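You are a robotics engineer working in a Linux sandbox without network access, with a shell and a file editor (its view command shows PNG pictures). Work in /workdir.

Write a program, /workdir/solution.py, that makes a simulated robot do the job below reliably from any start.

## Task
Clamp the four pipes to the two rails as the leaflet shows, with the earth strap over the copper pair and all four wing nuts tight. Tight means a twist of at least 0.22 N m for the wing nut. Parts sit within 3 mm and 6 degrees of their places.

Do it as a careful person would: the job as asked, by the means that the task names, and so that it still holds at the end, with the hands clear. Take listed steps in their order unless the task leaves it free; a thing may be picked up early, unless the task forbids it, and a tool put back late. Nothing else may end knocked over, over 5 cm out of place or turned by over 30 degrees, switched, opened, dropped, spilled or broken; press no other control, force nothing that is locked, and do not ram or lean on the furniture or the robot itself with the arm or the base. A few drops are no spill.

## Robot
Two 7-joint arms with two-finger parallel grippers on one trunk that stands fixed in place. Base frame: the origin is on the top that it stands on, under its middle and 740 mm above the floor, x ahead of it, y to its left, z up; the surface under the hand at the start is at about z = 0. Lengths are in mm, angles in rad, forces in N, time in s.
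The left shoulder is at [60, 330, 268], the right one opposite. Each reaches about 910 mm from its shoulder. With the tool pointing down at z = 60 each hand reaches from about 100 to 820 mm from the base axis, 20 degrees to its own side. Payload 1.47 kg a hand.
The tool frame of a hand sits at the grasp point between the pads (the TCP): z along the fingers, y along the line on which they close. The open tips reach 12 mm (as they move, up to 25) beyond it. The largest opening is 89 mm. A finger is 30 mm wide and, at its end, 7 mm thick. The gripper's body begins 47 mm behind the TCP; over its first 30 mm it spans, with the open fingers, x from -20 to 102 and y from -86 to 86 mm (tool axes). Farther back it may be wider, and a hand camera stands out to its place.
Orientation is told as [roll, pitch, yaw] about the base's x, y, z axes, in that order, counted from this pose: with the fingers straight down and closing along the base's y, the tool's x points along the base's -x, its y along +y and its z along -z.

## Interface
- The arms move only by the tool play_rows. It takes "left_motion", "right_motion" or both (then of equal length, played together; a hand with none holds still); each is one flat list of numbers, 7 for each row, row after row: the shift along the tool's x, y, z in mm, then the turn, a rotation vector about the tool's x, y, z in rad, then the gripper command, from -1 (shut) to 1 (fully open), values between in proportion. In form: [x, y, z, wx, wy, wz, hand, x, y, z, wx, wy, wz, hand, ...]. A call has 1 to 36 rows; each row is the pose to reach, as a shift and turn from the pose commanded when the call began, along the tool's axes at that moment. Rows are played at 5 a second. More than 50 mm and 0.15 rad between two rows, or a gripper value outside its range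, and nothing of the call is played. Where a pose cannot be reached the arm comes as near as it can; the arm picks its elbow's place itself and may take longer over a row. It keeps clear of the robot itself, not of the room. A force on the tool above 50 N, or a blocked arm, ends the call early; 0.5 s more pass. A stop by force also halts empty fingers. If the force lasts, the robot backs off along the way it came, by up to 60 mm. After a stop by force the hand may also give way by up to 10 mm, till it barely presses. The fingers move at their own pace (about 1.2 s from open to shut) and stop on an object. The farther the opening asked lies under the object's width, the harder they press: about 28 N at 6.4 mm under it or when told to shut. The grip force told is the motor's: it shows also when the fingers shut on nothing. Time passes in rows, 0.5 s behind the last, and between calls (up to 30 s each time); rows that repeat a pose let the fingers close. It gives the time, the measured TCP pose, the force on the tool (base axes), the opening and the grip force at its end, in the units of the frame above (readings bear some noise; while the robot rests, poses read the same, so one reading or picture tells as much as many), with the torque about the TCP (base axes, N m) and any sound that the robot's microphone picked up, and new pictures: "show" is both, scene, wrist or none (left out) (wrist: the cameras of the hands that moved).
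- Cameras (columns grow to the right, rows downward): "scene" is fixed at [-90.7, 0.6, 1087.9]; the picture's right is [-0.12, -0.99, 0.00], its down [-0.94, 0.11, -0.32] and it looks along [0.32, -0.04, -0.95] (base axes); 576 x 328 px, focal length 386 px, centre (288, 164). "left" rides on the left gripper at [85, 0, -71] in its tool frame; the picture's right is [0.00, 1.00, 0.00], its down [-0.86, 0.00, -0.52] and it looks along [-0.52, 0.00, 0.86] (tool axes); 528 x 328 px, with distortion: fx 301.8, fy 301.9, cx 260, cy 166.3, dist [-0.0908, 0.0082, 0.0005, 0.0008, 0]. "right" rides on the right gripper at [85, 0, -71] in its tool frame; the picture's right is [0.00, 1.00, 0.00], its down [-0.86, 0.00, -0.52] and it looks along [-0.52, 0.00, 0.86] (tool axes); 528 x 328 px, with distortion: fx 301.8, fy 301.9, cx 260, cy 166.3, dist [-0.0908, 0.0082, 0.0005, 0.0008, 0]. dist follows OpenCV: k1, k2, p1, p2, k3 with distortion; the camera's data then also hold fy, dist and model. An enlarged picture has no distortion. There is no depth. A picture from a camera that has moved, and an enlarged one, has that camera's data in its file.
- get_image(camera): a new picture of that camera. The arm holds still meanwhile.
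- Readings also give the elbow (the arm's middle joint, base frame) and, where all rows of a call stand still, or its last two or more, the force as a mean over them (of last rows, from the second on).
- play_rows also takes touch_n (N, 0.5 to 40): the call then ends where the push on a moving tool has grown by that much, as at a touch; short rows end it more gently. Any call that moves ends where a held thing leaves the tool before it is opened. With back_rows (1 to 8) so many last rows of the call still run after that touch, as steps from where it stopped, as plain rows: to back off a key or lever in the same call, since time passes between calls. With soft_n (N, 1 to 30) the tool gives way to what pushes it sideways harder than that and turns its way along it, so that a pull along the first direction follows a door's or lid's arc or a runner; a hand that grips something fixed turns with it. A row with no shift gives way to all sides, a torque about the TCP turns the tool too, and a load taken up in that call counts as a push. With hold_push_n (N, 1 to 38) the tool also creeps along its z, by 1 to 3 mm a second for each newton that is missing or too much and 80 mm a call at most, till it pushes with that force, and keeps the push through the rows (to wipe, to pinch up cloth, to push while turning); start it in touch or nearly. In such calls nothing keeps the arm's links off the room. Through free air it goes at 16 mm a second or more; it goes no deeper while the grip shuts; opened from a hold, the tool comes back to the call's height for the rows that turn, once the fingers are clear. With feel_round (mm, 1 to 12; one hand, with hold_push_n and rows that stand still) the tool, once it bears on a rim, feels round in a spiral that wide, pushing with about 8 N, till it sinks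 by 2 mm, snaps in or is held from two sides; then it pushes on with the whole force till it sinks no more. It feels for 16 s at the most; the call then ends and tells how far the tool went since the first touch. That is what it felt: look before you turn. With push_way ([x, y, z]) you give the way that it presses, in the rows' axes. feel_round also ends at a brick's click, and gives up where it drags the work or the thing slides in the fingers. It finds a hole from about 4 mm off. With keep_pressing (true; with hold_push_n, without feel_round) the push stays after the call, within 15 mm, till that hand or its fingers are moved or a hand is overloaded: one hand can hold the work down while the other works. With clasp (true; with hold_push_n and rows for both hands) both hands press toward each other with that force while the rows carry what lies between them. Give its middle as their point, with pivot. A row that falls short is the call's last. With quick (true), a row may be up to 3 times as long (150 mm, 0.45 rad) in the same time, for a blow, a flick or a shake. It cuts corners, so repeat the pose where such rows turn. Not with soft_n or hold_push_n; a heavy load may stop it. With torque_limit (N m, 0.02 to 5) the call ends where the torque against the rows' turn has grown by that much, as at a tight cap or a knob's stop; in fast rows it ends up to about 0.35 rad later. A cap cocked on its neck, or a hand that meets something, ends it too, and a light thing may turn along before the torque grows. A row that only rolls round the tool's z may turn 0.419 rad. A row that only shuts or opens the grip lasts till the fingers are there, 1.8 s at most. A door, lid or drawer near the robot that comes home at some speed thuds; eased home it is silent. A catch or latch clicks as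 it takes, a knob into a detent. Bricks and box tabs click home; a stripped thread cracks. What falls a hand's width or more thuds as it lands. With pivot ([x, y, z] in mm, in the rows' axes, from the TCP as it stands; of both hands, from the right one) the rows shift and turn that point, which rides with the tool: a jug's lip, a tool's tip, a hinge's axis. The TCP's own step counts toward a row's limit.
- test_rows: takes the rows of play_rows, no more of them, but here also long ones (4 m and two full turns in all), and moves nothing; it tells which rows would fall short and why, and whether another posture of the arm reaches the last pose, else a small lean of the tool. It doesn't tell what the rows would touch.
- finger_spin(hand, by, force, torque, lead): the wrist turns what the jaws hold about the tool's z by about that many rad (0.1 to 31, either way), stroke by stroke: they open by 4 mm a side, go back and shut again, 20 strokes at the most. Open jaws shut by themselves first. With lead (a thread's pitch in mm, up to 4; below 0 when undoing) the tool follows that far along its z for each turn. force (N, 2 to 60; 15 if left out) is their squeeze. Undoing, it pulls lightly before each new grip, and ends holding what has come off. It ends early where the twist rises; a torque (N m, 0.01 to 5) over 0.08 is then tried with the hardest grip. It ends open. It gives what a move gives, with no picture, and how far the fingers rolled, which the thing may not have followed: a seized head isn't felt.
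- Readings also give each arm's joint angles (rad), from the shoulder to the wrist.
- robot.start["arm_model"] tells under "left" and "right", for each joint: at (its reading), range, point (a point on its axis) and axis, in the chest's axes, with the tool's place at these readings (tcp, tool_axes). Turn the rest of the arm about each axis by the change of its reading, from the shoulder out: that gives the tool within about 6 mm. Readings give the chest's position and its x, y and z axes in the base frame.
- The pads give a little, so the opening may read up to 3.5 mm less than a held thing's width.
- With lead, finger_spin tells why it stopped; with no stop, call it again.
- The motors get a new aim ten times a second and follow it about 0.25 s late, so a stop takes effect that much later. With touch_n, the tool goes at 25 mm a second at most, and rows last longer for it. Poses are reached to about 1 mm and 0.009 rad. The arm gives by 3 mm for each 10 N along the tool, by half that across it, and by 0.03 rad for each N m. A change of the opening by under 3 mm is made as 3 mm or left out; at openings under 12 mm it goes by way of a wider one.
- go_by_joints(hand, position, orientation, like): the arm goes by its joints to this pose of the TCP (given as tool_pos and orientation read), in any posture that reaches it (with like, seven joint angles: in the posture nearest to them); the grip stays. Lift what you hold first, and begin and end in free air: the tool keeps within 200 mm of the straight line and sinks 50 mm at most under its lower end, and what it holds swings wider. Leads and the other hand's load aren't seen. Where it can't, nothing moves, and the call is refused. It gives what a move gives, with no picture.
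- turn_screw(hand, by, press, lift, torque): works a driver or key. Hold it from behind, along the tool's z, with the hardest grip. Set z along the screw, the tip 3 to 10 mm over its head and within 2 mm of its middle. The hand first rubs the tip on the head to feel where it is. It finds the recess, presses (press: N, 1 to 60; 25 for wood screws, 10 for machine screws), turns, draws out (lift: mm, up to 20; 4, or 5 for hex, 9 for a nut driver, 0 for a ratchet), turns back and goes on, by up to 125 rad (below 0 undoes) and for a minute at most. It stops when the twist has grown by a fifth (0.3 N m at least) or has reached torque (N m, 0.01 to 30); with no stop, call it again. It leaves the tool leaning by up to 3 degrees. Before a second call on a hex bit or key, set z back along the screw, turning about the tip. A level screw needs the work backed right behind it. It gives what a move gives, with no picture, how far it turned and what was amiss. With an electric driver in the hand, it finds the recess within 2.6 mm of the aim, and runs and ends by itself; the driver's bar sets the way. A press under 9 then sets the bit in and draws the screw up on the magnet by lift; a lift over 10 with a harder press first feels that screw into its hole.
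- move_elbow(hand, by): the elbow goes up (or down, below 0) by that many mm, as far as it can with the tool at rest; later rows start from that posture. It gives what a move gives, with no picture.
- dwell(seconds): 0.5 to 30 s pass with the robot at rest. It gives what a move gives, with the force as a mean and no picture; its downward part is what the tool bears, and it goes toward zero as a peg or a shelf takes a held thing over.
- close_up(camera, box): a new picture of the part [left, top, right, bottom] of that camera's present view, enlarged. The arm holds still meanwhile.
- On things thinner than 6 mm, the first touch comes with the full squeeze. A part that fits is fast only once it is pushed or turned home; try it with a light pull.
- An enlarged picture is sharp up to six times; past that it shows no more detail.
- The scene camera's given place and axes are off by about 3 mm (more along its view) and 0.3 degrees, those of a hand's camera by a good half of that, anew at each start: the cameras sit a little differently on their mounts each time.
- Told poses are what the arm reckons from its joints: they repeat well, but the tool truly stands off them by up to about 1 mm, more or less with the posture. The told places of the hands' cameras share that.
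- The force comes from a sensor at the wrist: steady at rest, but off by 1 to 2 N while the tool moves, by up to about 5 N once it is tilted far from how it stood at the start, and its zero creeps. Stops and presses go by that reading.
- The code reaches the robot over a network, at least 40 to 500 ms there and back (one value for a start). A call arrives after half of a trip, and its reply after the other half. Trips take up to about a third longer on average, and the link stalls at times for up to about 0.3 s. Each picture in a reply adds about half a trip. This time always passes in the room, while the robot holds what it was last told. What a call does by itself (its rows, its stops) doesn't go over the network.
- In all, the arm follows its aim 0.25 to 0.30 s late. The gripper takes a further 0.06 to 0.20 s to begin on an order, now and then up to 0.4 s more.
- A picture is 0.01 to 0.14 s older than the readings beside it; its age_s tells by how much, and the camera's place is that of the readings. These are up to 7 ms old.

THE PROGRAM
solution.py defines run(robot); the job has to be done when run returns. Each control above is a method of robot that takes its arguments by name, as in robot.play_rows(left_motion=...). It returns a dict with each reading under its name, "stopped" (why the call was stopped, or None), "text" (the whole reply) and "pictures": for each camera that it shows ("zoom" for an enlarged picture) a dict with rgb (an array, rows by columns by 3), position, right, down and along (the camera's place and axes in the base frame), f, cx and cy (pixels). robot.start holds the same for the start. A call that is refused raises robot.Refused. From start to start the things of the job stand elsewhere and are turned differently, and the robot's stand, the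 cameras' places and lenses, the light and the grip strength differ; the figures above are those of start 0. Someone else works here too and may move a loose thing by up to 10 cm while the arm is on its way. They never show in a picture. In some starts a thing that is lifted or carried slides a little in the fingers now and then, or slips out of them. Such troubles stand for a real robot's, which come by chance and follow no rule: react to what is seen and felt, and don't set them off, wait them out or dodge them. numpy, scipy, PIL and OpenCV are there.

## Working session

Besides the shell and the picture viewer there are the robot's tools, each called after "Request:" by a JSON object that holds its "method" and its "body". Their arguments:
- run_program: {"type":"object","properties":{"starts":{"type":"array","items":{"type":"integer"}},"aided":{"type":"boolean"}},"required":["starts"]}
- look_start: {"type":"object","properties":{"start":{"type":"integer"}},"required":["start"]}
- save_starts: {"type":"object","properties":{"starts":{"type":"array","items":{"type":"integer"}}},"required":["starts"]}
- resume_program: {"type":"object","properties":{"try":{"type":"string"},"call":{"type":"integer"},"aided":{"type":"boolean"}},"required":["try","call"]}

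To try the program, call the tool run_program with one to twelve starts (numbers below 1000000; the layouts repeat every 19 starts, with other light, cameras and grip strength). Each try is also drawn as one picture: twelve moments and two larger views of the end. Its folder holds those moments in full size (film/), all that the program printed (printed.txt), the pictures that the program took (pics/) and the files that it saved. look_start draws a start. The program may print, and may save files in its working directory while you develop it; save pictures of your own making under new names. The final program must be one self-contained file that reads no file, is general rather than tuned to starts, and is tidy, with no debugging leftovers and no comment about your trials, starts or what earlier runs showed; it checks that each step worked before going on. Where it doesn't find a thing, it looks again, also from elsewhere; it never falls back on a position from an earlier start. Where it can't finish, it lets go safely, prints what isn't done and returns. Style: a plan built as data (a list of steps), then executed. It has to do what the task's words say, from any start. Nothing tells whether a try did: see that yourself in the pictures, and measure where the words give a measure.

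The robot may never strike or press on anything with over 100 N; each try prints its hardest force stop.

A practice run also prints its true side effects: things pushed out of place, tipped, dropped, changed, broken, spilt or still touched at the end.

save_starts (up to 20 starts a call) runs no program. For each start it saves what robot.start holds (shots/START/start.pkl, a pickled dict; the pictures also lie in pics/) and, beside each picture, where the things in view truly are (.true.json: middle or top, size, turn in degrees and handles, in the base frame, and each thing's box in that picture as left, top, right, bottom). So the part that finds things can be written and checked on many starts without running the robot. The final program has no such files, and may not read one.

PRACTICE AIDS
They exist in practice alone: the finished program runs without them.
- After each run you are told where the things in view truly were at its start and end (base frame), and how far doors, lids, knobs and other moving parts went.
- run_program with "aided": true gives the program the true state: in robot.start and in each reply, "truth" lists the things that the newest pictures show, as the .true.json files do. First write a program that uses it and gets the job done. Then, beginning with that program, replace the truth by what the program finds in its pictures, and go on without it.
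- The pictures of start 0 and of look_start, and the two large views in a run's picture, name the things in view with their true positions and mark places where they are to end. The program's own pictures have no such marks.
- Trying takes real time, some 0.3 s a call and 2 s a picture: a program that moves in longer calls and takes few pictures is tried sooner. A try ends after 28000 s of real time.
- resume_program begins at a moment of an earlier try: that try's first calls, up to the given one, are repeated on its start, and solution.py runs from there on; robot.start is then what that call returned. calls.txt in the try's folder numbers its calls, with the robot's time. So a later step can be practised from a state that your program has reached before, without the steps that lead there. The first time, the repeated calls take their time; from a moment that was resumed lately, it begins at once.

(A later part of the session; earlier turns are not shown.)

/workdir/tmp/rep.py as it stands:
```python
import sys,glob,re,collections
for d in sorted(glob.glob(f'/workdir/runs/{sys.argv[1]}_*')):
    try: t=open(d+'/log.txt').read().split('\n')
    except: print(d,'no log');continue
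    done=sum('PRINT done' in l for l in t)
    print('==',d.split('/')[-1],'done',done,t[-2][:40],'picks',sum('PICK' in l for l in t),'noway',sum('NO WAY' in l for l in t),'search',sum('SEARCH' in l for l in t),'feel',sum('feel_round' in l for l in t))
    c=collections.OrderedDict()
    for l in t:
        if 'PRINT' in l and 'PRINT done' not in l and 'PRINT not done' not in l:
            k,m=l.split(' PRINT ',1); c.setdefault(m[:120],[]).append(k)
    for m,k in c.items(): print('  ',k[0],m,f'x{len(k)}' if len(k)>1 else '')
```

```bash
cd /workdir; cat src/a_core.py src/b_kin.py src/c_arm.py
```

```text
"""Clamp four pipes to two rails: saddles, pipes, tops, earth strap, wing nuts.

Lengths are in mm and angles in degrees unless a name says otherwise. A pose is a 4 x 4 matrix.
"""
from collections import Counter
from contextlib import suppress
from dataclasses import dataclass, replace
from functools import lru_cache
from itertools import product

import cv2
import numpy as np
from scipy.spatial.transform import Rotation

# ---------------------------------------------------------------------------------------------
# Poses
# ---------------------------------------------------------------------------------------------


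def pose(position=(0, 0, 0), axes=np.eye(3)):
    matrix = np.eye(4)
    matrix[:3, :3], matrix[:3, 3] = axes, position
    return matrix


def shift(x=0.0, y=0.0, z=0.0):
    return pose((x, y, z))


@lru_cache(2048)
def turn(axis, angle):
    return pose(axes=Rotation.from_euler(axis, angle, degrees=True).as_matrix())


def nudge(six):
    """The pose of a shift and a rotation vector (rad)."""
    return pose(six[:3], Rotation.from_rotvec(six[3:]).as_matrix())


def inverse(matrix):
    return pose(-matrix[:3, :3].T @ matrix[:3, 3], matrix[:3, :3].T)


def moved(matrix, points):
    return np.asarray(points) @ np.swapaxes(matrix[..., :3, :3], -1, -2) + (
        matrix[:3, 3] if matrix.ndim == 2 else matrix[..., None, :3, 3])


def between(a, b):
    """Shift and rotation vector (rad) that lead from pose a to pose b, in a's axes."""
    step = inverse(a) @ b
    return np.r_[step[:3, 3], Rotation.from_matrix(step[:3, :3]).as_rotvec()]


def distance(a, b):
    return float(np.linalg.norm(a[:3, 3] - b[:3, 3]))


def angle_between(a, b):
    return float(np.degrees(np.linalg.norm(between(a, b)[3:])))


def heading(matrix):
    return float(np.degrees(np.arctan2(matrix[1, 0], matrix[0, 0])))


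def unit(vectors):
    return vectors / (np.linalg.norm(vectors, axis=-1, keepdims=True) + 1e-12)


def downward(position, bearing, pitch=0.0):
    """Tool pose with the fingers down, the camera toward bearing and the camera tipped up by pitch."""
    return shift(*position) @ turn('z', bearing) @ turn('y', -pitch) @ turn('x', 180)


def raised(matrix, height):
    return shift(z=height) @ matrix


def lean(tools):
    """How far the fingers point away from straight down."""
    return np.degrees(np.arccos(np.clip(-np.asarray(tools)[..., 2, 2], -1, 1)))


class Trouble(Exception):
    """A step didn't work."""


class Missing(Trouble):
    """A part isn't where it should be."""

    def __init__(self, message, kind, near):
        super().__init__(message)
        self.kind, self.near = kind, near


# ---------------------------------------------------------------------------------------------
# Kinematics
# ---------------------------------------------------------------------------------------------

WRIST_LENGTH = 247


def turned_over(joints):
    """The side to which the wrist is turned over in each posture, or 0."""
    return np.sign(joints[..., 4]) * (np.abs(joints[..., 4]) > 2.2)


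class Chain:
    """Forward and inverse kinematics of one arm, for many postures at once."""

    def __init__(self, start, side):
        model = start['arm_model'][side]
        chest = pose(start['chest position'], np.array(start['chest axes'], float).T)
        self.at, self.limits = np.array(model['at']), np.array(model['range'])
        self.points = moved(chest, model['point'])
        self.axes = unit(np.array(model['axis']) @ chest[:3, :3].T)
        self.tool = chest @ pose(model['tcp'], Rotation.from_matrix(np.array(model['tool_axes']).T).as_matrix())
        self.skew = np.cross(np.eye(3)[None], self.axes[:, None])
        self.shoulder, self.clockwise = self.points[0], np.sign(self.axes[6] @ self.tool[:3, 2])

    def forward(self, joints):
        """Tool poses, and a point and the axis of each joint."""
        count = len(joints)
        axes, offset = np.tile(np.eye(3), (count, 1, 1)), np.zeros((count, 3))
        points, directions = np.empty((count, 7, 3)), np.empty((count, 7, 3))
        for i, skew in enumerate(self.skew):
            points[:, i], directions[:, i] = axes @ self.points[i] + offset, axes @ self.axes[i]
            angle = (joints[:, i] - self.at[i])[:, None, None]
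            axes = axes @ (np.eye(3) + np.sin(angle) * skew + (1 - np.cos(angle)) * (skew @ skew))
            offset = points[:, i] - axes @ self.points[i]
        tools = np.tile(np.eye(4), (count, 1, 1))
        tools[:, :3, :3], tools[:, :3, 3] = axes @ self.tool[:3, :3], axes @ self.tool[:3, 3] + offset
        return tools, points, directions

    def postures(self, goals, like=None):
        """Postures with the elbow up that reach the goals, and which of them do.

        Near the shoulder the wrist is turned over, so that the arm folds less; or it is as in the postures like.
        """
        goals = np.asarray(goals).reshape(-1, 4, 4)
        wrist = goals[:, :3, 3] - WRIST_LENGTH * goals[:, :3, 2] - self.shoulder
        bearings = np.arctan2(wrist[:, 1], wrist[:, 0]) * np.sign(self.axes[0, 2])
        joints, reached = np.zeros((len(goals), 7)), np.zeros(len(goals), bool)
        for twist, over in ((0, 0), (1.3, 0), (-1.3, 0), (2.85, 1), (-2.85, -1)):
            left = ~reached & (np.linalg.norm(wrist, axis=1) < (240 if over and like is None else 780))
            left &= ((abs(twist) != 1.3) | (lean(goals) > 25)) & (like is None or turned_over(like) == over)
            if left.any():
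                seed = (0.4 * over, -0.3, -0.6 * over, 2.6, twist, -0.8, 0) if over else (0, 0, 0, 2.0, twist, 1.1, 0)
                joints[left], found = self.solve(goals[left], seed + np.outer(bearings[left], np.eye(7)[0]))
                reached[left] = found & (turned_over(joints[left]) == over)
        return joints, reached

    def solve(self, goals, seeds):
        """Postures near the seeds that reach the goals, and which of them do."""
        goals, joints = np.asarray(goals), np.array(seeds, float)
        held = np.arange(len(joints)), np.where(turned_over(joints), 4, 2)
        for _ in range(30):
            tools, points, directions = self.forward(joints)
            twist = Rotation.from_matrix(goals[:, :3, :3] @ tools[:, :3, :3].transpose(0, 2, 1)).as_rotvec()
            error = np.c_[(goals[:, :3, 3] - tools[:, :3, 3]) / 200, twist]
            if np.abs(error).max() < 1e-4:
                break
            jacobian = np.concatenate([np.cross(directions, tools[:, None, :3, 3] - points) / 200, directions], 2)
            jacobian[held] = 0
            square = jacobian.transpose(0, 2, 1) @ jacobian + 2e-3 * np.eye(6)
            step = (jacobian @ np.linalg.solve(square, error[..., None]))[..., 0]
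            joints += step * np.minimum(1, 0.5 / (np.abs(step).max(1, keepdims=True) + 1e-9))
            joints[:, :6] = np.clip(joints[:, :6], self.limits[:6, 0], self.limits[:6, 1])
            joints[:, 6] = (joints[:, 6] + np.pi) % (2 * np.pi) - np.pi
        within = np.abs(joints[:, 6]) < self.limits[6, 1] - 0.05
        return joints, (np.linalg.norm(error, axis=1) < 3e-3) & within


# ---------------------------------------------------------------------------------------------
# One arm with its gripper and camera
# ---------------------------------------------------------------------------------------------

FULL_OPENING = 88.8
LEVEL = turn('y', 180)
CAMERA = pose((85, 0, -71), np.array([[0, 1, 0], [-0.856, 0, -0.517], [-0.517, 0, 0.856]]).T)
CAMERA[:3, :3] = Rotation.from_matrix(CAMERA[:3, :3]).as_matrix()
CAMERA_PITCH, CAMERA_FOCAL, CAMERA_SIZE = 31.1, 301.8, np.array([528, 328])
CAMERA_CENTRE = np.array([260, 166.3])


def tip_length(opening):
    """How far the finger tips reach beyond the TCP."""
    return np.sqrt(55 ** 2 - (opening / 2 - 8.93) ** 2) - 30.04


class Picture:
    """A picture without distortion, with the pose of its camera and of the tool that carries it."""

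    def __init__(self, data, opening, mount=np.eye(4)):
        axes = Rotation.from_matrix(np.array([data['right'], data['down'], data['along']]).T).as_matrix()
        self.rgb = np.ascontiguousarray(data['rgb'][..., :3])
        self.told, self.opening, self.covers = pose(data['position'], axes), opening, {}
        self.camera, self.tool = self.told @ mount, self.told @ inverse(CAMERA)
        self.focal, self.centre = data['f'], np.array([data['cx'], data['cy']]) - 0.5
        self.size = np.array(self.rgb.shape[1::-1])

    @property
    def eye(self):
        return self.camera[:3, 3]

    def local(self, points):
        return (points - self.eye) @ self.camera[:3, :3]

    def pixels(self, points):
        local = self.local(points)
        return self.focal * local[..., :2] / np.maximum(local[..., 2:], 1) + self.centre

    def rays(self, pixels):
        flat = (np.asarray(pixels, float) - self.centre) / self.focal
        return np.concatenate([flat, np.ones_like(flat[..., :1])], -1) @ self.camera[:3, :3].T

    def at_height(self, pixels, height):
        rays = self.rays(pixels)
        return self.eye + rays * (height - self.eye[2]) / rays[..., 2:]

    def contains(self, pixels, margin=0):
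        return np.all((pixels >= margin) & (pixels <= self.size - 1 - margin), -1)

    def cover(self, shape, place):
        """The drawing of a thing that stays where it is."""
        key = shape, place.tobytes(), self.camera.tobytes()
        if key not in self.covers:
            self.covers[key] = shape.draw(self, place).astype(np.int16)
        return self.covers[key]

    def shown(self, things):
        """Those of the things that may come into the picture."""
        def inside(shape, place):
            local = self.local(moved(place, shape.middle))
            return np.all(np.abs(self.focal * local[:2] + (self.centre - self.size / 2) * local[2])
                          < self.size / 2 * local[2] + 1.5 * shape.radius * self.focal)
        return [thing for thing in things if inside(*thing)]


class Arm:
    def __init__(self, robot, side):
        self.robot, self.side, self.chain = robot, side, Chain(robot.start, side)
        self.mount, self.load = np.eye(4), None
        x, y, _ = self.chain.shoulder
        self.parking = downward((x + 90, y + np.sign(y) * 560, 370), np.sign(y) * 81)
        self.read(robot.start)
        self.aim, self.grip = self.tool, FULL_OPENING

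    def read(self, reply):
        def own(name):
            return reply[f'{self.side}_{name}']
        self.tool = pose(own('tool_pos'), Rotation.from_euler('xyz', own('orientation')).as_matrix()) @ LEVEL
        self.joints, self.opening = np.array(own('joint angles')), own('opening')
        self.force, self.torque = np.array(own('ft_force')), np.array(own('torque'))
        return reply

    def radius(self, point):
        return float(np.linalg.norm(point[:2] - self.chain.shoulder[:2]))

    def rows(self, path, grips):
        rows = np.c_[[between(self.aim, goal) for goal in path], np.clip(2 * np.array(grips) / FULL_OPENING - 1, -1, 1)]
        for last, row in zip(rows, rows[1:]):
            if last[3:6] @ row[3:6] < -4:
                row[3:6] -= 2 * np.pi * unit(row[3:6])
        return {f'{self.side}_motion': rows.ravel().tolist()}

    def can(self, path):
        """Whether the arm can follow the poses without meeting its limits or the robot itself."""
        return 'every row is in reach' in self.robot.test_rows(**self.rows(path, [self.grip] * len(path)))['text']

    def could(self, goal):
        """Whether any posture of the arm reaches the pose."""
        text = self.robot.test_rows(**self.rows([goal], [self.grip]))['text']
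        return 'every row is in reach' in text or 'another posture' in text

    def check_load(self, stop):
        if self.load and (self.opening < 2 or 'left the tool' in (stop or '')):
            kind, self.load = self.load.kind, None
            raise Missing(f'the {kind.name} slipped out of the fingers', kind, self.tool[:3, 3])

    def jump(self, goal, like):
        """Go by the joints; tells whether the robot found a way."""
        angles = Rotation.from_matrix((goal @ LEVEL)[:3, :3]).as_euler('xyz')
        try:
            reply = self.read(self.robot.go_by_joints(
                hand=self.side, position=goal[:3, 3].tolist(), orientation=angles.tolist(), like=list(map(float, like))))
        except self.robot.Refused:
            return False
        arrived = not reply['stopped'] and distance(self.tool, goal) < 4
        self.aim = goal if arrived else self.tool
        self.check_load(reply['stopped'])
        return arrived

    def play(self, path, grips=None, **options):
        """Play poses as rows; tells why the robot stopped, or None."""
        grips = grips or [self.grip] * len(path)
        self.grip = grips[-1]
        for first in range(0, len(path), 36):
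            part = slice(first, first + 36)
            try:
                reply = self.read(self.robot.play_rows(**self.rows(path[part], grips[part]), **options))
            except self.robot.Refused as refusal:
                raise Trouble(f'the robot refused a move: {refusal}') from refusal
            stop = reply['stopped'] or ('out of reach' if 'out of reach' in reply['text'] else None)
            self.aim = self.tool if stop or 'hold_push_n' in options else path[part][-1]
            self.check_load(stop)
            if stop:
                return stop
        return None

    def line(self, goal, step=45.0, start=None):
        """Poses along the straight way to the goal."""
        start = self.aim if start is None else start
        way = between(start, goal)
        count = int(max(1, np.ceil(np.linalg.norm(way[:3]) / step), np.ceil(np.linalg.norm(way[3:]) / 0.14)))
        return [start @ nudge(way * (i + 1) / count) for i in range(count)]

    def go(self, goal, step=45.0, **options):
        return self.play(self.line(goal, step), **options)

    def press(self, path, force, **options):
        """Play poses while pushing straight down."""
        return self.play(path, hold_push_n=force, push_way=(-self.aim[2, :3]).tolist(), **options)

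    @property
    def carried(self):
        return self.tool @ self.load.place

    def set_grip(self, opening):
        return self.play([self.aim], [opening])

    def photo(self, box=(0, 0, *CAMERA_SIZE)):
        reply = self.robot.close_up(camera=self.side, box=[int(v) for v in box])
        picture = Picture(reply['pictures']['zoom'], self.opening, self.mount)
        self.tool = picture.tool
        return picture

    def photo_of(self, points, margin):
        """An enlarged picture that holds the points, with a margin in mm."""
        local = moved(inverse(self.tool @ CAMERA), points)
        flat = local[:, :2] / local[:, 2:]
        flat = flat * (1 - 0.085 * np.minimum(1.2, (flat ** 2).sum(1, keepdims=True)))
        low, high = CAMERA_FOCAL * flat.min(0) + CAMERA_CENTRE, CAMERA_FOCAL * flat.max(0) + CAMERA_CENTRE
        size = high - low + 2 * margin * CAMERA_FOCAL / local[:, 2].mean()
        size = CAMERA_SIZE * np.clip((size / CAMERA_SIZE).max(), 1 / 6, 1)
        corner = np.clip((low + high - size) / 2, 0, CAMERA_SIZE - size)
        return self.photo(np.round([*corner, *(corner + size)]))


def viewpoint(target, bearing, reach, pitch=CAMERA_PITCH, above=0.0):
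    """Tool pose from which the camera sees the target at that distance, so many degrees above the picture's middle."""
    tool = downward((0, 0, 0), bearing, pitch)
    seen = moved(tool @ CAMERA @ turn('x', above), [0, 0, reach])
    return shift(*(np.asarray(target) - seen)) @ tool
```

Request:
{"method": "run_program", "body": {"starts": [0,2,3,4,6,7]}}

```text
start 0: the program ran to its end; ended at 1239 s after 1209 calls; force stops 0; side effects: none; picture: runs/042_start0/film.png
truly, at the start (base frame, mm): small clamp saddle middle [145.0, -122.0, 11.0], turned 8.0 degrees; small clamp top middle [332.0, -246.0, 11.0], turned 52.0 degrees; hot copper pipe middle [340.0, 203.0, 17.0], turned -90.0 degrees; small clamp saddle middle [230.0, -254.0, 11.0], turned 99.0 degrees; small clamp top middle [41.0, -119.0, 11.0], turned 77.0 degrees; cold copper pipe middle [340.0, 253.0, 17.0], turned -90.0 degrees; large clamp saddle middle [177.0, -467.0, 14.0], turned 122.0 degrees; large clamp top middle [374.0, -441.0, 13.0], turned -74.0 degrees; waste pipe middle [340.0, 308.0, 22.0], turned -90.0 degrees; large clamp saddle middle [248.0, -374.0, 14.0], turned -88.0 degrees; large clamp top middle [442.0, -229.0, 13.0], turned 57.0 degrees; waste pipe middle [340.0, 369.0, 22.0], turned -90.0 degrees; earth strap middle [180.0, 234.0, 10.0], turned -71.0 degrees; wing nut middle [421.0, 158.0, 7.0], turned -168.0 degrees; wing nut middle [451.0, 27.0, 7.0], turned 34.0 degrees; wing nut middle [29.0, -238.0, 7.0], turned 116.0 degrees
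truly, at the end (base frame, mm): small clamp saddle middle [275.0, 51.0, 32.0], turned -90.0 degrees; small clamp top middle [332.0, -246.0, 11.0], turned 52.0 degrees; hot copper pipe middle [340.0, 203.0, 17.0], turned -90.0 degrees; small clamp saddle middle [405.0, 51.0, 32.0], turned 90.0 degrees; small clamp top middle [41.0, -119.0, 11.0], turned 77.0 degrees; cold copper pipe middle [340.0, 253.0, 17.0], turned -90.0 degrees; large clamp saddle middle [275.0, -65.0, 35.0], turned -90.0 degrees; large clamp top middle [374.0, -441.0, 13.0], turned -74.0 degrees; waste pipe middle [340.0, 308.0, 22.0], turned -90.0 degrees; large clamp saddle middle [571.0, -293.0, 15.0], turned 10.0 degrees; large clamp top middle [442.0, -229.0, 13.0], turned 57.0 degrees; waste pipe middle [340.0, 369.0, 22.0], turned -90.0 degrees; earth strap middle [180.0, 234.0, 10.0], turned -71.0 degrees; wing nut middle [421.0, 158.0, 7.0], turned -168.0 degrees; wing nut middle [83.0, -11.0, 7.0], turned -56.0 degrees; wing nut middle [451.0, 27.0, 7.0], turned 34.0 degrees
stopped: gave up after 20 attempts
end 1239.2 1209

start 2: the program ran to its end; ended at 1369 s after 876 calls; force stops 0; side effects: none; picture: runs/042_start2/film.png
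truly, at the start (base frame, mm): small clamp saddle middle [153.0, 9.0, 11.0], turned 77.0 degrees; small clamp top middle [540.0, -45.0, 11.0], turned -38.0 degrees; hot copper pipe middle [340.0, 403.0, 17.0], turned -90.0 degrees; small clamp saddle middle [219.0, -183.0, 11.0], turned -22.0 degrees; small clamp top middle [286.0, -32.0, 11.0], turned 51.0 degrees; cold copper pipe middle [340.0, 453.0, 17.0], turned -90.0 degrees; large clamp saddle middle [441.0, -56.0, 14.0], turned 108.0 degrees; large clamp top middle [610.0, -132.0, 13.0], turned -8.0 degrees; waste pipe middle [340.0, 508.0, 22.0], turned -90.0 degrees; large clamp saddle middle [309.0, -302.0, 14.0], turned -31.0 degrees; large clamp top middle [426.0, -242.0, 13.0], turned 120.0 degrees; waste pipe middle [340.0, 569.0, 22.0], turned -90.0 degrees; earth strap middle [141.0, 485.0, 10.0], turned -66.0 degrees; wing nut middle [170.0, 112.0, 7.0], turned 152.0 degrees; wing nut middle [109.0, 167.0, 7.0], turned 28.0 degrees; wing nut middle [191.0, 257.0, 7.0], turned -173.0 degrees
truly, at the end (base frame, mm): small clamp top middle [406.0, 252.0, 54.0], turned -90.0 degrees; hot copper pipe middle [341.0, 273.0, 43.0], turned -90.0 degrees; small clamp top middle [275.0, 252.0, 53.0], turned 90.0 degrees; cold copper pipe middle [340.0, 231.0, 43.0], turned -90.0 degrees; large clamp saddle middle [275.0, 134.0, 35.0], turned 90.0 degrees; large clamp top middle [405.0, 134.0, 61.0], turned 90.0 degrees; waste pipe middle [340.0, 160.0, 48.0], turned -90.0 degrees; large clamp saddle middle [405.0, 134.0, 35.0], turned 90.0 degrees; large clamp top middle [275.0, 134.0, 61.0], turned -90.0 degrees; waste pipe middle [341.0, 108.0, 48.0], turned -90.0 degrees; earth strap middle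 [341.0, 252.0, 74.0], turned -179.0 degrees; wing nut middle [275.0, 252.0, 77.0], turned 129.0 degrees; wing nut middle [405.0, 134.0, 85.0], turned -159.0 degrees; wing nut middle [405.0, 252.0, 77.0], turned 106.0 degrees; wing nut middle [275.0, 134.0, 85.0], turned 3.0 degrees; cone spring middle [215.0, 880.0, 12.0], turned -20.0 degrees
end 1369.2 876

start 3: the program ran to its end; ended at 1596 s after 963 calls; force stops 0; side effects: none; picture: runs/042_start3/film.png
truly, at the start (base frame, mm): small clamp saddle middle [361.0, -427.0, 11.0], turned -91.0 degrees; small clamp top middle [106.0, -33.0, 11.0], turned 27.0 degrees; hot copper pipe middle [340.0, 203.0, 17.0], turned -90.0 degrees; small clamp saddle middle [178.0, -170.0, 11.0], turned -100.0 degrees; small clamp top middle [474.0, -243.0, 11.0], turned -82.0 degrees; cold copper pipe middle [340.0, 253.0, 17.0], turned -90.0 degrees; large clamp saddle middle [208.0, -319.0, 14.0], turned 15.0 degrees; large clamp top middle [543.0, -322.0, 13.0], turned -77.0 degrees; waste pipe middle [340.0, 308.0, 22.0], turned -90.0 degrees; large clamp saddle middle [179.0, -456.0, 14.0], turned 165.0 degrees; large clamp top middle [439.0, -400.0, 13.0], turned 132.0 degrees; waste pipe middle [340.0, 369.0, 22.0], turned -90.0 degrees; earth strap middle [72.0, 144.0, 10.0], turned -104.0 degrees; wing nut middle [309.0, 151.0, 7.0], turned -65.0 degrees; wing nut middle [444.0, 159.0, 7.0], turned 16.0 degrees; wing nut middle [199.0, -78.0, 7.0], turned -53.0 degrees
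truly, at the end (base frame, mm): small clamp top middle [404.0, 52.0, 54.0], turned 90.0 degrees; hot copper pipe middle [340.0, 73.0, 43.0], turned -90.0 degrees; small clamp top middle [275.0, 52.0, 53.0], turned -90.0 degrees; cold copper pipe middle [339.0, 31.0, 43.0], turned -90.0 degrees; large clamp saddle middle [405.0, -66.0, 35.0], turned 90.0 degrees; large clamp top middle [274.0, -66.0, 61.0], turned 90.0 degrees; waste pipe middle [341.0, -92.0, 48.0], turned -90.0 degrees; large clamp top middle [404.0, -66.0, 61.0], turned -90.0 degrees; waste pipe middle [340.0, -40.0, 48.0], turned -90.0 degrees; earth strap middle [341.0, 52.0, 74.0], turned -179.0 degrees; wing nut middle [405.0, -66.0, 84.0], turned 50.0 degrees; wing nut middle [275.0, -66.0, 84.0], turned -45.0 degrees; wing nut middle [405.0, 52.0, 77.0], turned 116.0 degrees; lock bolt middle [212.0, -766.0, 32.0], turned -90.0 degrees; short splice rail middle [265.0, -900.0, 23.0], turned -93.0 degrees; connector channel middle [170.0, -985.0, 12.0], turned -92.0 degrees
end 1595.5 963

start 4: the program ran to its end; ended at 1341 s after 2525 calls; force stops 0; side effects: none; picture: runs/042_start4/film.png
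truly, at the start (base frame, mm): small clamp saddle middle [86.0, 109.0, 11.0], turned 177.0 degrees; small clamp top middle [244.0, -19.0, 11.0], turned 97.0 degrees; hot copper pipe middle [340.0, 403.0, 17.0], turned -90.0 degrees; small clamp top middle [186.0, -203.0, 11.0], turned -86.0 degrees; cold copper pipe middle [340.0, 453.0, 17.0], turned -90.0 degrees; large clamp saddle middle [140.0, -26.0, 14.0], turned -99.0 degrees; large clamp top middle [403.0, -199.0, 13.0], turned -85.0 degrees; waste pipe middle [340.0, 508.0, 22.0], turned -90.0 degrees; large clamp saddle middle [334.0, -250.0, 14.0], turned -114.0 degrees; large clamp top middle [527.0, -92.0, 13.0], turned -22.0 degrees; waste pipe middle [340.0, 569.0, 22.0], turned -90.0 degrees; earth strap middle [99.0, 559.0, 10.0], turned -8.0 degrees; wing nut middle [174.0, 133.0, 7.0], turned 62.0 degrees; wing nut middle [468.0, 254.0, 7.0], turned 159.0 degrees; wing nut middle [76.0, 222.0, 7.0], turned 93.0 degrees; leaflet middle [643.0, 188.0, 133.0], turned -86.0 degrees
truly, at the end (base frame, mm): small clamp top middle [275.0, 253.0, 54.0], turned 90.0 degrees; hot copper pipe middle [339.0, 274.0, 43.0], turned -90.0 degrees; small clamp top middle [405.0, 252.0, 53.0], turned -90.0 degrees; cold copper pipe middle [339.0, 232.0, 43.0], turned -90.0 degrees; large clamp saddle middle [405.0, 134.0, 35.0], turned -90.0 degrees; large clamp top middle [405.0, 134.0, 61.0], turned -90.0 degrees; waste pipe middle [340.0, 160.0, 48.0], turned -90.0 degrees; large clamp top middle [275.0, 134.0, 61.0], turned 90.0 degrees; waste pipe middle [341.0, 108.0, 48.0], turned -90.0 degrees; earth strap middle [340.0, 253.0, 74.0], turned 0.0 degrees; wing nut middle [551.0, 490.0, 7.0], turned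 -97.0 degrees; wing nut middle [405.0, 252.0, 77.0], turned 167.0 degrees; wing nut middle [76.0, 222.0, 7.0], turned 93.0 degrees; cone spring middle [215.0, 880.0, 12.0], turned -20.0 degrees; cone spring middle [215.0, 940.0, 12.0], turned -90.0 degrees; connector channel middle [170.0, -785.0, 12.0], turned -92.0 degrees
stopped: gave up after 20 attempts
end 1340.8 2525

start 6: the program ran to its end; ended at 863 s after 562 calls; force stops 0; side effects: none; picture: runs/042_start6/film.png
truly, at the start (base frame, mm): small clamp saddle middle [363.0, -620.0, 11.0], turned 82.0 degrees; small clamp top middle [242.0, -729.0, 11.0], turned -28.0 degrees; hot copper pipe middle [290.0, -47.0, 17.0], turned -90.0 degrees; small clamp saddle middle [389.0, -518.0, 11.0], turned 96.0 degrees; small clamp top middle [62.0, -457.0, 11.0], turned 32.0 degrees; cold copper pipe middle [290.0, 3.0, 17.0], turned -90.0 degrees; large clamp saddle middle [41.0, -680.0, 14.0], turned -102.0 degrees; large clamp top middle [213.0, -565.0, 13.0], turned -123.0 degrees; waste pipe middle [290.0, 58.0, 22.0], turned -90.0 degrees; large clamp saddle middle [485.0, -520.0, 14.0], turned -168.0 degrees; large clamp top middle [487.0, -668.0, 13.0], turned 62.0 degrees; waste pipe middle [290.0, 119.0, 22.0], turned -90.0 degrees; earth strap middle [160.0, -255.0, 10.0], turned 92.0 degrees; wing nut middle [154.0, -144.0, 7.0], turned -10.0 degrees; wing nut middle [405.0, -253.0, 6.0], turned 178.0 degrees; wing nut middle [136.0, -16.0, 7.0], turned 125.0 degrees
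truly, at the end (base frame, mm): small clamp saddle middle [355.0, -197.0, 32.0], turned -90.0 degrees; small clamp top middle [242.0, -729.0, 11.0], turned -28.0 degrees; hot copper pipe middle [290.0, -47.0, 17.0], turned -90.0 degrees; small clamp saddle middle [225.0, -199.0, 32.0], turned -90.0 degrees; small clamp top middle [62.0, -457.0, 11.0], turned 32.0 degrees; cold copper pipe middle [290.0, 3.0, 17.0], turned -90.0 degrees; large clamp saddle middle [521.0, 70.0, 14.0], turned -30.0 degrees; large clamp top middle [213.0, -565.0, 13.0], turned -123.0 degrees; waste pipe middle [290.0, 58.0, 22.0], turned -90.0 degrees; large clamp saddle middle [485.0, -520.0, 14.0], turned -168.0 degrees; large clamp top middle [487.0, -668.0, 13.0], turned 62.0 degrees; waste pipe middle [290.0, 119.0, 22.0], turned -90.0 degrees; earth strap middle [160.0, -255.0, 10.0], turned 92.0 degrees; wing nut middle [154.0, -144.0, 7.0], turned -10.0 degrees; wing nut middle [405.0, -253.0, 6.0], turned 178.0 degrees; wing nut middle [136.0, -16.0, 7.0], turned 125.0 degrees
stopped: gave up after 20 attempts
end 863.2 562

start 7: the program ran to its end; ended at 1760 s after 874 calls; force stops 0; side effects: none; picture: runs/042_start7/film.png
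truly, at the start (base frame, mm): small clamp saddle middle [112.0, -30.0, 11.0], turned 10.0 degrees; small clamp top middle [395.0, -168.0, 11.0], turned 168.0 degrees; hot copper pipe middle [340.0, 303.0, 17.0], turned -90.0 degrees; small clamp saddle middle [523.0, -280.0, 11.0], turned -125.0 degrees; small clamp top middle [440.0, -98.0, 11.0], turned -151.0 degrees; cold copper pipe middle [340.0, 353.0, 17.0], turned -90.0 degrees; large clamp saddle middle [233.0, -318.0, 14.0], turned -91.0 degrees; large clamp top middle [297.0, -244.0, 13.0], turned 99.0 degrees; waste pipe middle [340.0, 408.0, 22.0], turned -90.0 degrees; large clamp saddle middle [149.0, -141.0, 14.0], turned 99.0 degrees; large clamp top middle [404.0, -266.0, 13.0], turned 23.0 degrees; waste pipe middle [340.0, 469.0, 22.0], turned -90.0 degrees; earth strap middle [171.0, 489.0, 10.0], turned 73.0 degrees; wing nut middle [166.0, 364.0, 7.0], turned 126.0 degrees; wing nut middle [290.0, -111.0, 7.0], turned 130.0 degrees; wing nut middle [129.0, 39.0, 7.0], turned 33.0 degrees
truly, at the end (base frame, mm): small clamp saddle middle [275.0, 152.0, 32.0], turned -90.0 degrees; small clamp top middle [274.0, 152.0, 54.0], turned -90.0 degrees; hot copper pipe middle [340.0, 174.0, 43.0], turned -90.0 degrees; small clamp saddle middle [405.0, 153.0, 32.0], turned 90.0 degrees; small clamp top middle [404.0, 153.0, 53.0], turned 90.0 degrees; cold copper pipe middle [339.0, 132.0, 43.0], turned -90.0 degrees; large clamp saddle middle [406.0, 34.0, 35.0], turned -90.0 degrees; large clamp top middle [406.0, 34.0, 61.0], turned 90.0 degrees; waste pipe middle [339.0, 8.0, 48.0], turned -90.0 degrees; large clamp saddle middle [275.0, 34.0, 35.0], turned 90.0 degrees; large clamp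 top middle [275.0, 35.0, 61.0], turned 90.0 degrees; waste pipe middle [339.0, 60.0, 48.0], turned -90.0 degrees; earth strap middle [340.0, 153.0, 74.0], turned 0.0 degrees; wing nut middle [405.0, 34.0, 84.0], turned 158.0 degrees; wing nut middle [275.0, 34.0, 84.0], turned 71.0 degrees; wing nut middle [275.0, 152.0, 77.0], turned 113.0 degrees
end 1759.6 874
```

```bash
cd /workdir; python3 tmp/rep.py 042
```

```text
== 042_start0 done 3 [1239|1209] END cpu 246.51188015 picks 4 noway 78 search 13 feel 1
   [246|227] large saddle on the far rail: the right hand doesn't get to the seat x3
   [246|321] large saddle on the far rail: there is no room to put the large saddle down x6
   [371|833] large saddle on the far rail: the large saddle isn't where it was seen x6
   [1166|1182] large saddle on the far rail: no large saddle is to be had x4
   [1230|1206] stopped: gave up after 20 attempts 
== 042_start2 done 22 [1369|876] END cpu 71.131787573 picks 22 noway 0 search 1 feel 0
   [421|340] small top on the near rail: the fingers shut on 0 mm instead of 30 mm 
   [470|379] small top on the far rail: the small top isn't where it was seen 
== 042_start3 done 22 [1596|963] END cpu 96.887609032 picks 25 noway 0 search 4 feel 0
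   [298|226] room beside the plate: the fingers shut on 0 mm instead of 39 mm 
   [313|235] room beside the plate: the wing nut isn't where it was seen 
   [1064|705] wing nut on the near large top: the wing nut slipped out of the fingers 
== 042_start4 done 18 [1341|2525] END cpu 89.453322068 picks 18 noway 172 search 0 feel 1
   [1023|797] wing nut on the near large top: there is no room to put the wing nut down x20
   [1023|2431] stopped: gave up after 20 attempts 
== 042_start6 done 2 [863|562] END cpu 40.944811753 picks 8 noway 11 search 0 feel 0
   [188|102] small saddle on the near rail: the right hand doesn't get to the seat x3
   [397|248] large saddle on the near rail: the right hand doesn't get to the seat x15
   [852|557] stopped: gave up after 20 attempts 
== 042_start7 done 22 [1760|874] END cpu 78.212001689 picks 22 noway 0 search 1 feel 0
   [944|541] wing nut on the far small top: the wing nut slipped out of the fingers 
```

```bash
cd /workdir; cat tmp/lg.sh; tmp/lg.sh 042_start0 160 260 230 | head -60; echo; tmp/lg.sh 042_start4 740 830 230 | head -50
```

```text
#!/bin/bash
# lg.sh RUN from to [width]
awk -F'[|\\]]' -v a=$2 -v b=$3 '$2>=a && $2<=b' /workdir/runs/$1/log.txt | sed 's/     play//; s/ hand would fall short//; s/(1 is at the shoulder)//; s/another posture of the arm reaches the last pose/ALT/; s/no clear posture reaches the last pose from here/NOALT/; s/ (\(right\|left\) hand)//' | cut -c1-${4:-170}
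[227|161]   load [ 0.5  0.4 -0.1  0.  -0.6 -0.1] borne 0.98 w30.0 
[235|185]   NO WAY right [405.7 -64.4 164.9] b90 l0 from [ 248.3 -373.   300. ] b-88 l0 [0.911, -0.688, -0.62, 2.306, 2.763, -1.435, -1.148]
[244|210] r {'touch_n': 4} [ 307.7 -372.9  390. ] F [-0.1 -0.5  0. ] Tz -0.01 w 30.0 q7 -1.236 
[244|210]   SLIPPED OUT to [ 308.3 -373.   390. ] b-88 l0
[246|227]   NO WAY right [406.4 -64.1 164.9] b-90 l0 from [ 544.8 -324.8  497.4] b-77 l61 [1.178, -0.353, -0.632, 1.808, 2.093, -0.885, -1.237]
[246|227] PRINT large saddle on the far rail: the right hand doesn't get to the seat
[246|227] PRINT large saddle on the far rail: the right hand doesn't get to the seat
[246|227] PRINT large saddle on the far rail: the right hand doesn't get to the seat
[246|234]   NO WAY right [ 559.6 -330.    81.4] b60 l0 from [ 544.8 -324.8  497.4] b-77 l61 [1.178, -0.353, -0.632, 1.808, 2.093, -0.885, -1.237]
[246|243]   NO WAY right [ 519.6 -330.    81.4] b60 l0 from [ 544.8 -324.8  497.4] b-77 l61 [1.178, -0.353, -0.632, 1.808, 2.093, -0.885, -1.237]
[246|249]   NO WAY right [ 559.6 -370.    81.4] b60 l0 from [ 544.8 -324.8  497.4] b-77 l61 [1.178, -0.353, -0.632, 1.808, 2.093, -0.885, -1.237]
[246|257]   NO WAY right [ 519.6 -370.    81.4] b60 l0 from [ 544.8 -324.8  497.4] b-77 l61 [1.178, -0.353, -0.632, 1.808, 2.093, -0.885, -1.237]

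[1023|742]   NO WAY left [370.2 -38.4  72.5] b-38 l10 from [520.4 473.7 360. ] b153 l50 [0.696, -0.304, -0.66, 2.044, 2.323, -0.623, 0.22]
[1023|753]   NO WAY left [404.7 -42.4  72.5] b-68 l10 from [520.4 473.7 360. ] b153 l50 [0.696, -0.304, -0.66, 2.044, 2.323, -0.623, 0.22]
[1023|764]   NO WAY left [414.2 -38.7  71.1] b-30 l0 from [520.4 473.7 360. ] b153 l50 [0.696, -0.304, -0.66, 2.044, 2.323, -0.623, 0.22]
[1023|775]   NO WAY left [454.2 -38.7  71.1] b-30 l0 from [520.4 473.7 360. ] b153 l50 [0.696, -0.304, -0.66, 2.044, 2.323, -0.623, 0.22]
[1023|786]   NO WAY left [374.2 -38.7  71.1] b-30 l0 from [520.4 473.7 360. ] b153 l50 [0.696, -0.304, -0.66, 2.044, 2.323, -0.623, 0.22]
[1023|797]   NO WAY left [408.  -44.6  71.1] b-60 l0 from [520.4 473.7 360. ] b153 l50 [0.696, -0.304, -0.66, 2.044, 2.323, -0.623, 0.22]
[1023|797] PRINT wing nut on the near large top: there is no room to put the wing nut down
[1023|808]   NO WAY left [432.1 -38.8  80.1] b26 l70 from [520.4 473.7 360. ] b153 l50 [0.696, -0.304, -0.66, 2.044, 2.323, -0.623, 0.22]
[1023|819]   NO WAY left [392.1 -38.8  80.1] b26 l70 from [520.4 473.7 360. ] b153 l50 [0.696, -0.304, -0.66, 2.044, 2.323, -0.623, 0.22]
[1023|828]   NO WAY left [ 327.9 -101.6   80.1] b-154 l70 from [520.4 473.7 360. ] b153 l50 [0.696, -0.304, -0.66, 2.044, 2.323, -0.623, 0.22]
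```

```bash
cd /workdir; cat src/g_room.py
```

```text
# ---------------------------------------------------------------------------------------------
# The room, and the ways of an arm through it
# ---------------------------------------------------------------------------------------------

TALLEST, TABLE_DEPTH, LINK_RADIUS = 280, 735, 52


def lattice(xs, ys, zs, step):
    """Points that fill a box."""
    lines = [np.linspace(low, high, int(np.ceil(abs(high - low) / step)) + 1) for low, high in (xs, ys, zs)]
    return np.stack(np.meshgrid(*lines), -1).reshape(-1, 3)


@lru_cache(32)
def finger_points(opening, shut):
    """Points of the space that the fingers sweep as they shut from one opening to another."""
    tip, face = max(tip_length(opening), tip_length(shut)), opening / 2
    points = np.r_[lattice(span(15.5), (shut / 2, face + 7), (tip, tip), 3.5),
                   lattice(span(15.5), (face, face + 7), (tip - 30, tip - 10), 10),
                   lattice(span(8), (face + 10.5, face + 14), (tip - 10, tip - 10), 4),
                   lattice(span(14), (face + 8, face + 17), (tip - 42, tip - 42), 5)]
    return np.r_[points, points * (1, -1, 1)]


@lru_cache(32)
def body_points(opening):
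    """Points on the gripper's links, its body and its camera."""
    return np.r_[lattice(span(6), span(53 + 0.36 * opening), (-47, -47), 7),
                 lattice((-20, 26), span(52), (-47, -47), 12), lattice(span(36), span(52), (-150, -100), 25),
                 lattice((69, 102), span(15), (-98, -67), 16), lattice((-55, -32), span(25), (-118, -82), 25)]


def self_gaps(chain, joints, opening):
    """How far the hand and the wrist stay from the room that the robot keeps free around its columns."""
    tools, points, _ = chain.forward(joints)
    balls = np.array([(80, 0, -89, 97), *((0, side * opening / 2, tip_length(opening) - 18, 126) for side in (1, -1)),
                      *((0, side * (45 + 0.3 * opening), -60, 91) for side in (1, -1))])
    (x, y, z), (ahead, aside, _) = np.moveaxis(moved(tools, balls[:, :3]), -1, 0), chain.shoulder
    hand = np.linalg.norm([x - ahead, np.abs(y) - abs(aside), np.minimum(0, z - 110)], axis=0) - balls[:, 3]
    own = np.linalg.norm(moved(tools, [(0, 0, -WRIST_LENGTH)])[:, 0, :2] - (ahead, aside), axis=1) - 155
    other = np.linalg.norm(points[:, 5, :2] - (ahead, -aside), axis=1) - 193
    return np.min([hand.min(1), own, other], 0)


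class Room:
    """What stands on the table: fixtures, loose parts, mounted parts, and clutter of unknown kind."""
    CELL, CORNER, CELLS = TopView.CELL / 2, TopView.CORNER, tuple(2 * n for n in TopView.CELLS)

    def __init__(self, shoulders):
        self.fixtures = [(MAST, shift()), *((COLUMN, shift(x, y)) for x, y, _ in shoulders)]
        self.loose, self.mounted = [], []
        self.clutter = np.full(TopView.CELLS, TALLEST)
        self.key = self.last_space = None

    def things(self, without=None):
        return self.fixtures + [(p.kind.shape, p.place) for p in self.loose + self.mounted if p is not without]

    def space(self, without=None):
        key = [(shape, place.tobytes()) for shape, place in self.things(without)], self.clutter.sum()
        if key != self.key:
            self.key, self.last_space = key, Space(self.heights(without))
        return self.last_space

    def heights(self, without):
        faces, canvas = [], np.zeros(self.CELLS, np.float32)
        for shape, place in self.things(without):
            corners = moved(place, shape.corners)
            cells = np.round((corners[:, :2] - self.CORNER)[:, ::-1] / self.CELL * 8).astype(np.int32)
            tops = np.maximum.reduceat(corners[:, 2], shape.cuts[:-1])
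            faces += [(float(tops[i]), cells[shape.cuts[i]:shape.cuts[i + 1]])
                      for i in np.flatnonzero(shape.normals @ place[2, :3] > 0.01)]
        for top, cells in sorted(faces, key=lambda face: face[0]):
            cv2.fillPoly(canvas, [cells], top, shift=3)
        canvas[int((TABLE_DEPTH - self.CORNER[0]) / self.CELL):] = 1000
        return np.maximum(canvas, np.kron(self.clutter, np.ones((2, 2))).astype(np.float32))


class Space:
    """Tells how far points and arms stay above the things in the room."""

    def __init__(self, heights):
        self.layers = {0: heights}

    def ground(self, points, margin=0):
        """The greatest height within the margin around each point."""
        cells = int(round(margin / Room.CELL))
        if cells not in self.layers:
            disc = cv2.getStructuringElement(cv2.MORPH_ELLIPSE, (2 * cells + 1,) * 2)
            self.layers[cells] = cv2.dilate(self.layers[0], disc)
        index = np.clip(np.round((points[..., :2] - Room.CORNER) / Room.CELL).astype(int), 0, np.array(Room.CELLS) - 1)
        return self.layers[cells][index[..., 0], index[..., 1]]

    def headroom(self, tools, points, margin):
        points = moved(np.asarray(tools), points)
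        return (points[..., 2] - self.ground(points, margin)).min(-1)

    def fits_hand(self, tools, opening, margin, headroom, load=None):
        fits = self.headroom(tools, finger_points(opening, opening), margin) > headroom
        if load is not None:
            fits &= self.headroom(tools, moved(load.place, load.kind.shape.points[::3]), margin) > headroom
        return fits & (self.headroom(tools, body_points(opening), max(margin, 6)) > max(headroom, 3))

    def fits_links(self, chain, joints):
        """Whether the flange, the two ends of the wrist and the forearm stay clear."""
        tools, points, axes = chain.forward(joints)
        elbow, wrist, across = points[:, 3:4], points[:, 5:6], 20 * axes[:, 5:6]
        centres = np.concatenate([moved(tools, [(0, 0, -190), (0, 0, -WRIST_LENGTH)]), wrist - across, wrist + across,
                                  (elbow + 2 * wrist) / 3], 1)
        return (centres[..., 2] - self.ground(centres, LINK_RADIUS) > (45, 60, 100, 100, 70)).all(1)

    def reach(self, arm, tools, opening, margin, headroom, like=None):
        """Postures for these tool poses, and which of them the arm can take without touching anything."""
        tools = np.asarray(tools).reshape(-1, 4, 4)
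        joints, able = np.zeros((len(tools), 7)), self.fits_hand(tools, opening, margin, headroom)
        if able.any():
            joints[able], reached = arm.chain.postures(tools[able], None if like is None else like[able])
            able[able] = (reached & self.fits_links(arm.chain, joints[able])
                          & (self_gaps(arm.chain, joints[able], opening) > -3))
        return joints, able

    def in_sight(self, eyes, target):
        rays = np.asarray(eyes) - target
        points = target + unit(rays)[:, None] * np.linspace(40, np.linalg.norm(rays, axis=1), 40).T[..., None]
        return (points[..., 2] > self.ground(points, 8)).all(1)


def routes(arm, goal, posture):
    """Lists of postures that lead to the goal: ever higher ones, at last by way of the arm's home circle."""
    chain = arm.chain
    for level in (0, 80, 120, 170, 230, 300, 360):
        ends = [raised(tool, max(0, level - tool[2, 3])) for tool in (arm.aim, goal)]
        (rise, fall), reached = chain.solve(ends, [arm.joints, posture])
        rises = [rise] * int(reached[0] and ends[0][2, 3] > arm.aim[2, 3] + 15)
        falls = [fall] * int(reached[1] and ends[1][2, 3] > goal[2, 3] + 15)
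        yield [*rises, *falls, posture]
        if level > 150:
            turns = np.clip([arm.joints[0], posture[0]], -2, 2)
            homes = [np.array([a, 0.05, 0, 1.7, 0, 1.39, q[6]]) for a, q in zip(turns, (arm.joints, posture))]
            yield [*rises, *homes, *falls, posture]


def legs(chain, start, end):
    """The move split until each leg keeps near to its straight line, and postures all along it."""
    between_ends = np.linspace(start, end, int(np.abs(end - start).max() / 0.03) + 3)
    points = chain.forward(between_ends)[0][:, :3, 3]
    sink = min(points[0, 2], points[-1, 2]) - points[:, 2].min()
    if sink > 35 or np.linalg.norm(points - np.linspace(points[0], points[-1], len(points)), axis=1).max() > 160:
        middle = (start + end) / 2
        return legs(chain, start, middle)[0] + legs(chain, middle, end)[0], between_ends
    return [end], between_ends


def travel(arm, space, goal, posture):
    """Take the arm through free air to the goal, by a roomy way if there is one; tells whether it got there."""
    def clearance(joints):
        tools, opening = arm.chain.forward(joints)[0], round(arm.opening)
        from_ends = np.minimum(*(np.linalg.norm(tools[:, :3, 3] - end[:3, 3], axis=1) for end in (arm.aim, goal)))
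        grades = sum(space.fits_hand(tools, opening, *room, arm.load).astype(int) for room in ((4, 5), (8, 12), (16, 28)))
        grades = np.where((from_ends < 50) & (grades > 0), 3, grades) * space.fits_links(arm.chain, joints)
        return np.where(from_ends < 12, 3, grades).min()

    def ways():
        narrow = []
        for route in routes(arm, goal, posture):
            pieces = [legs(arm.chain, a, b) for a, b in zip([arm.joints, *route], route)]
            grade = clearance(np.concatenate([piece[1] for piece in pieces]))
            stops = np.array([stop for piece in pieces for stop in piece[0]])
            if grade == 3:
                yield stops
            elif grade:
                narrow.append((grade, stops))
        yield from (stops for _, stops in sorted(narrow, key=lambda way: -way[0]))

    for _ in range(4):
        origin = arm.aim
        for stops in ways():
            if all(arm.jump(*leg) for leg in zip([*arm.chain.forward(stops)[0][:-1], goal], stops)):
                return True
            if arm.aim is not origin:
                break
        if arm.aim is origin and not slip_out(arm, space):
            break
    return False


def slip_out(arm, space):
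    """Feel the way up and outward from a cramped pose; tells whether the hand moved."""
    opening, origin, joints = round(arm.opening), arm.aim, arm.joints[None]
    if (space.fits_hand(origin, opening, 16, 28, arm.load) and space.fits_links(arm.chain, joints)[0]
            and self_gaps(arm.chain, joints, opening)[0] > 40):
        return False
    offsets = [(x, y, z) for x, y, z in product((0, 60, -60), (0, 60, -60), (30, 80))]
    paths = np.array([[shift(*np.multiply(offset, i / 8)) @ origin for i in range(1, 9)] for offset in offsets])
    ends, reached = arm.chain.solve(paths[:, -1], joints.repeat(len(paths), 0))
    rooms = sum(weight * space.fits_hand(paths, opening, *room, arm.load).sum(1)
                for weight, room in ((5, (0, 0)), (2, (4, 5)), (1, (16, 28))))
    rooms = rooms + np.minimum(60, self_gaps(arm.chain, ends, opening)) / 5 - 10 * ~reached
    for path in paths[np.argsort(-rooms, kind='stable')[:6]]:
        if arm.can(list(path)):
            arm.play(list(path), touch_n=4)
            break
    return distance(arm.aim, origin) > 10
```

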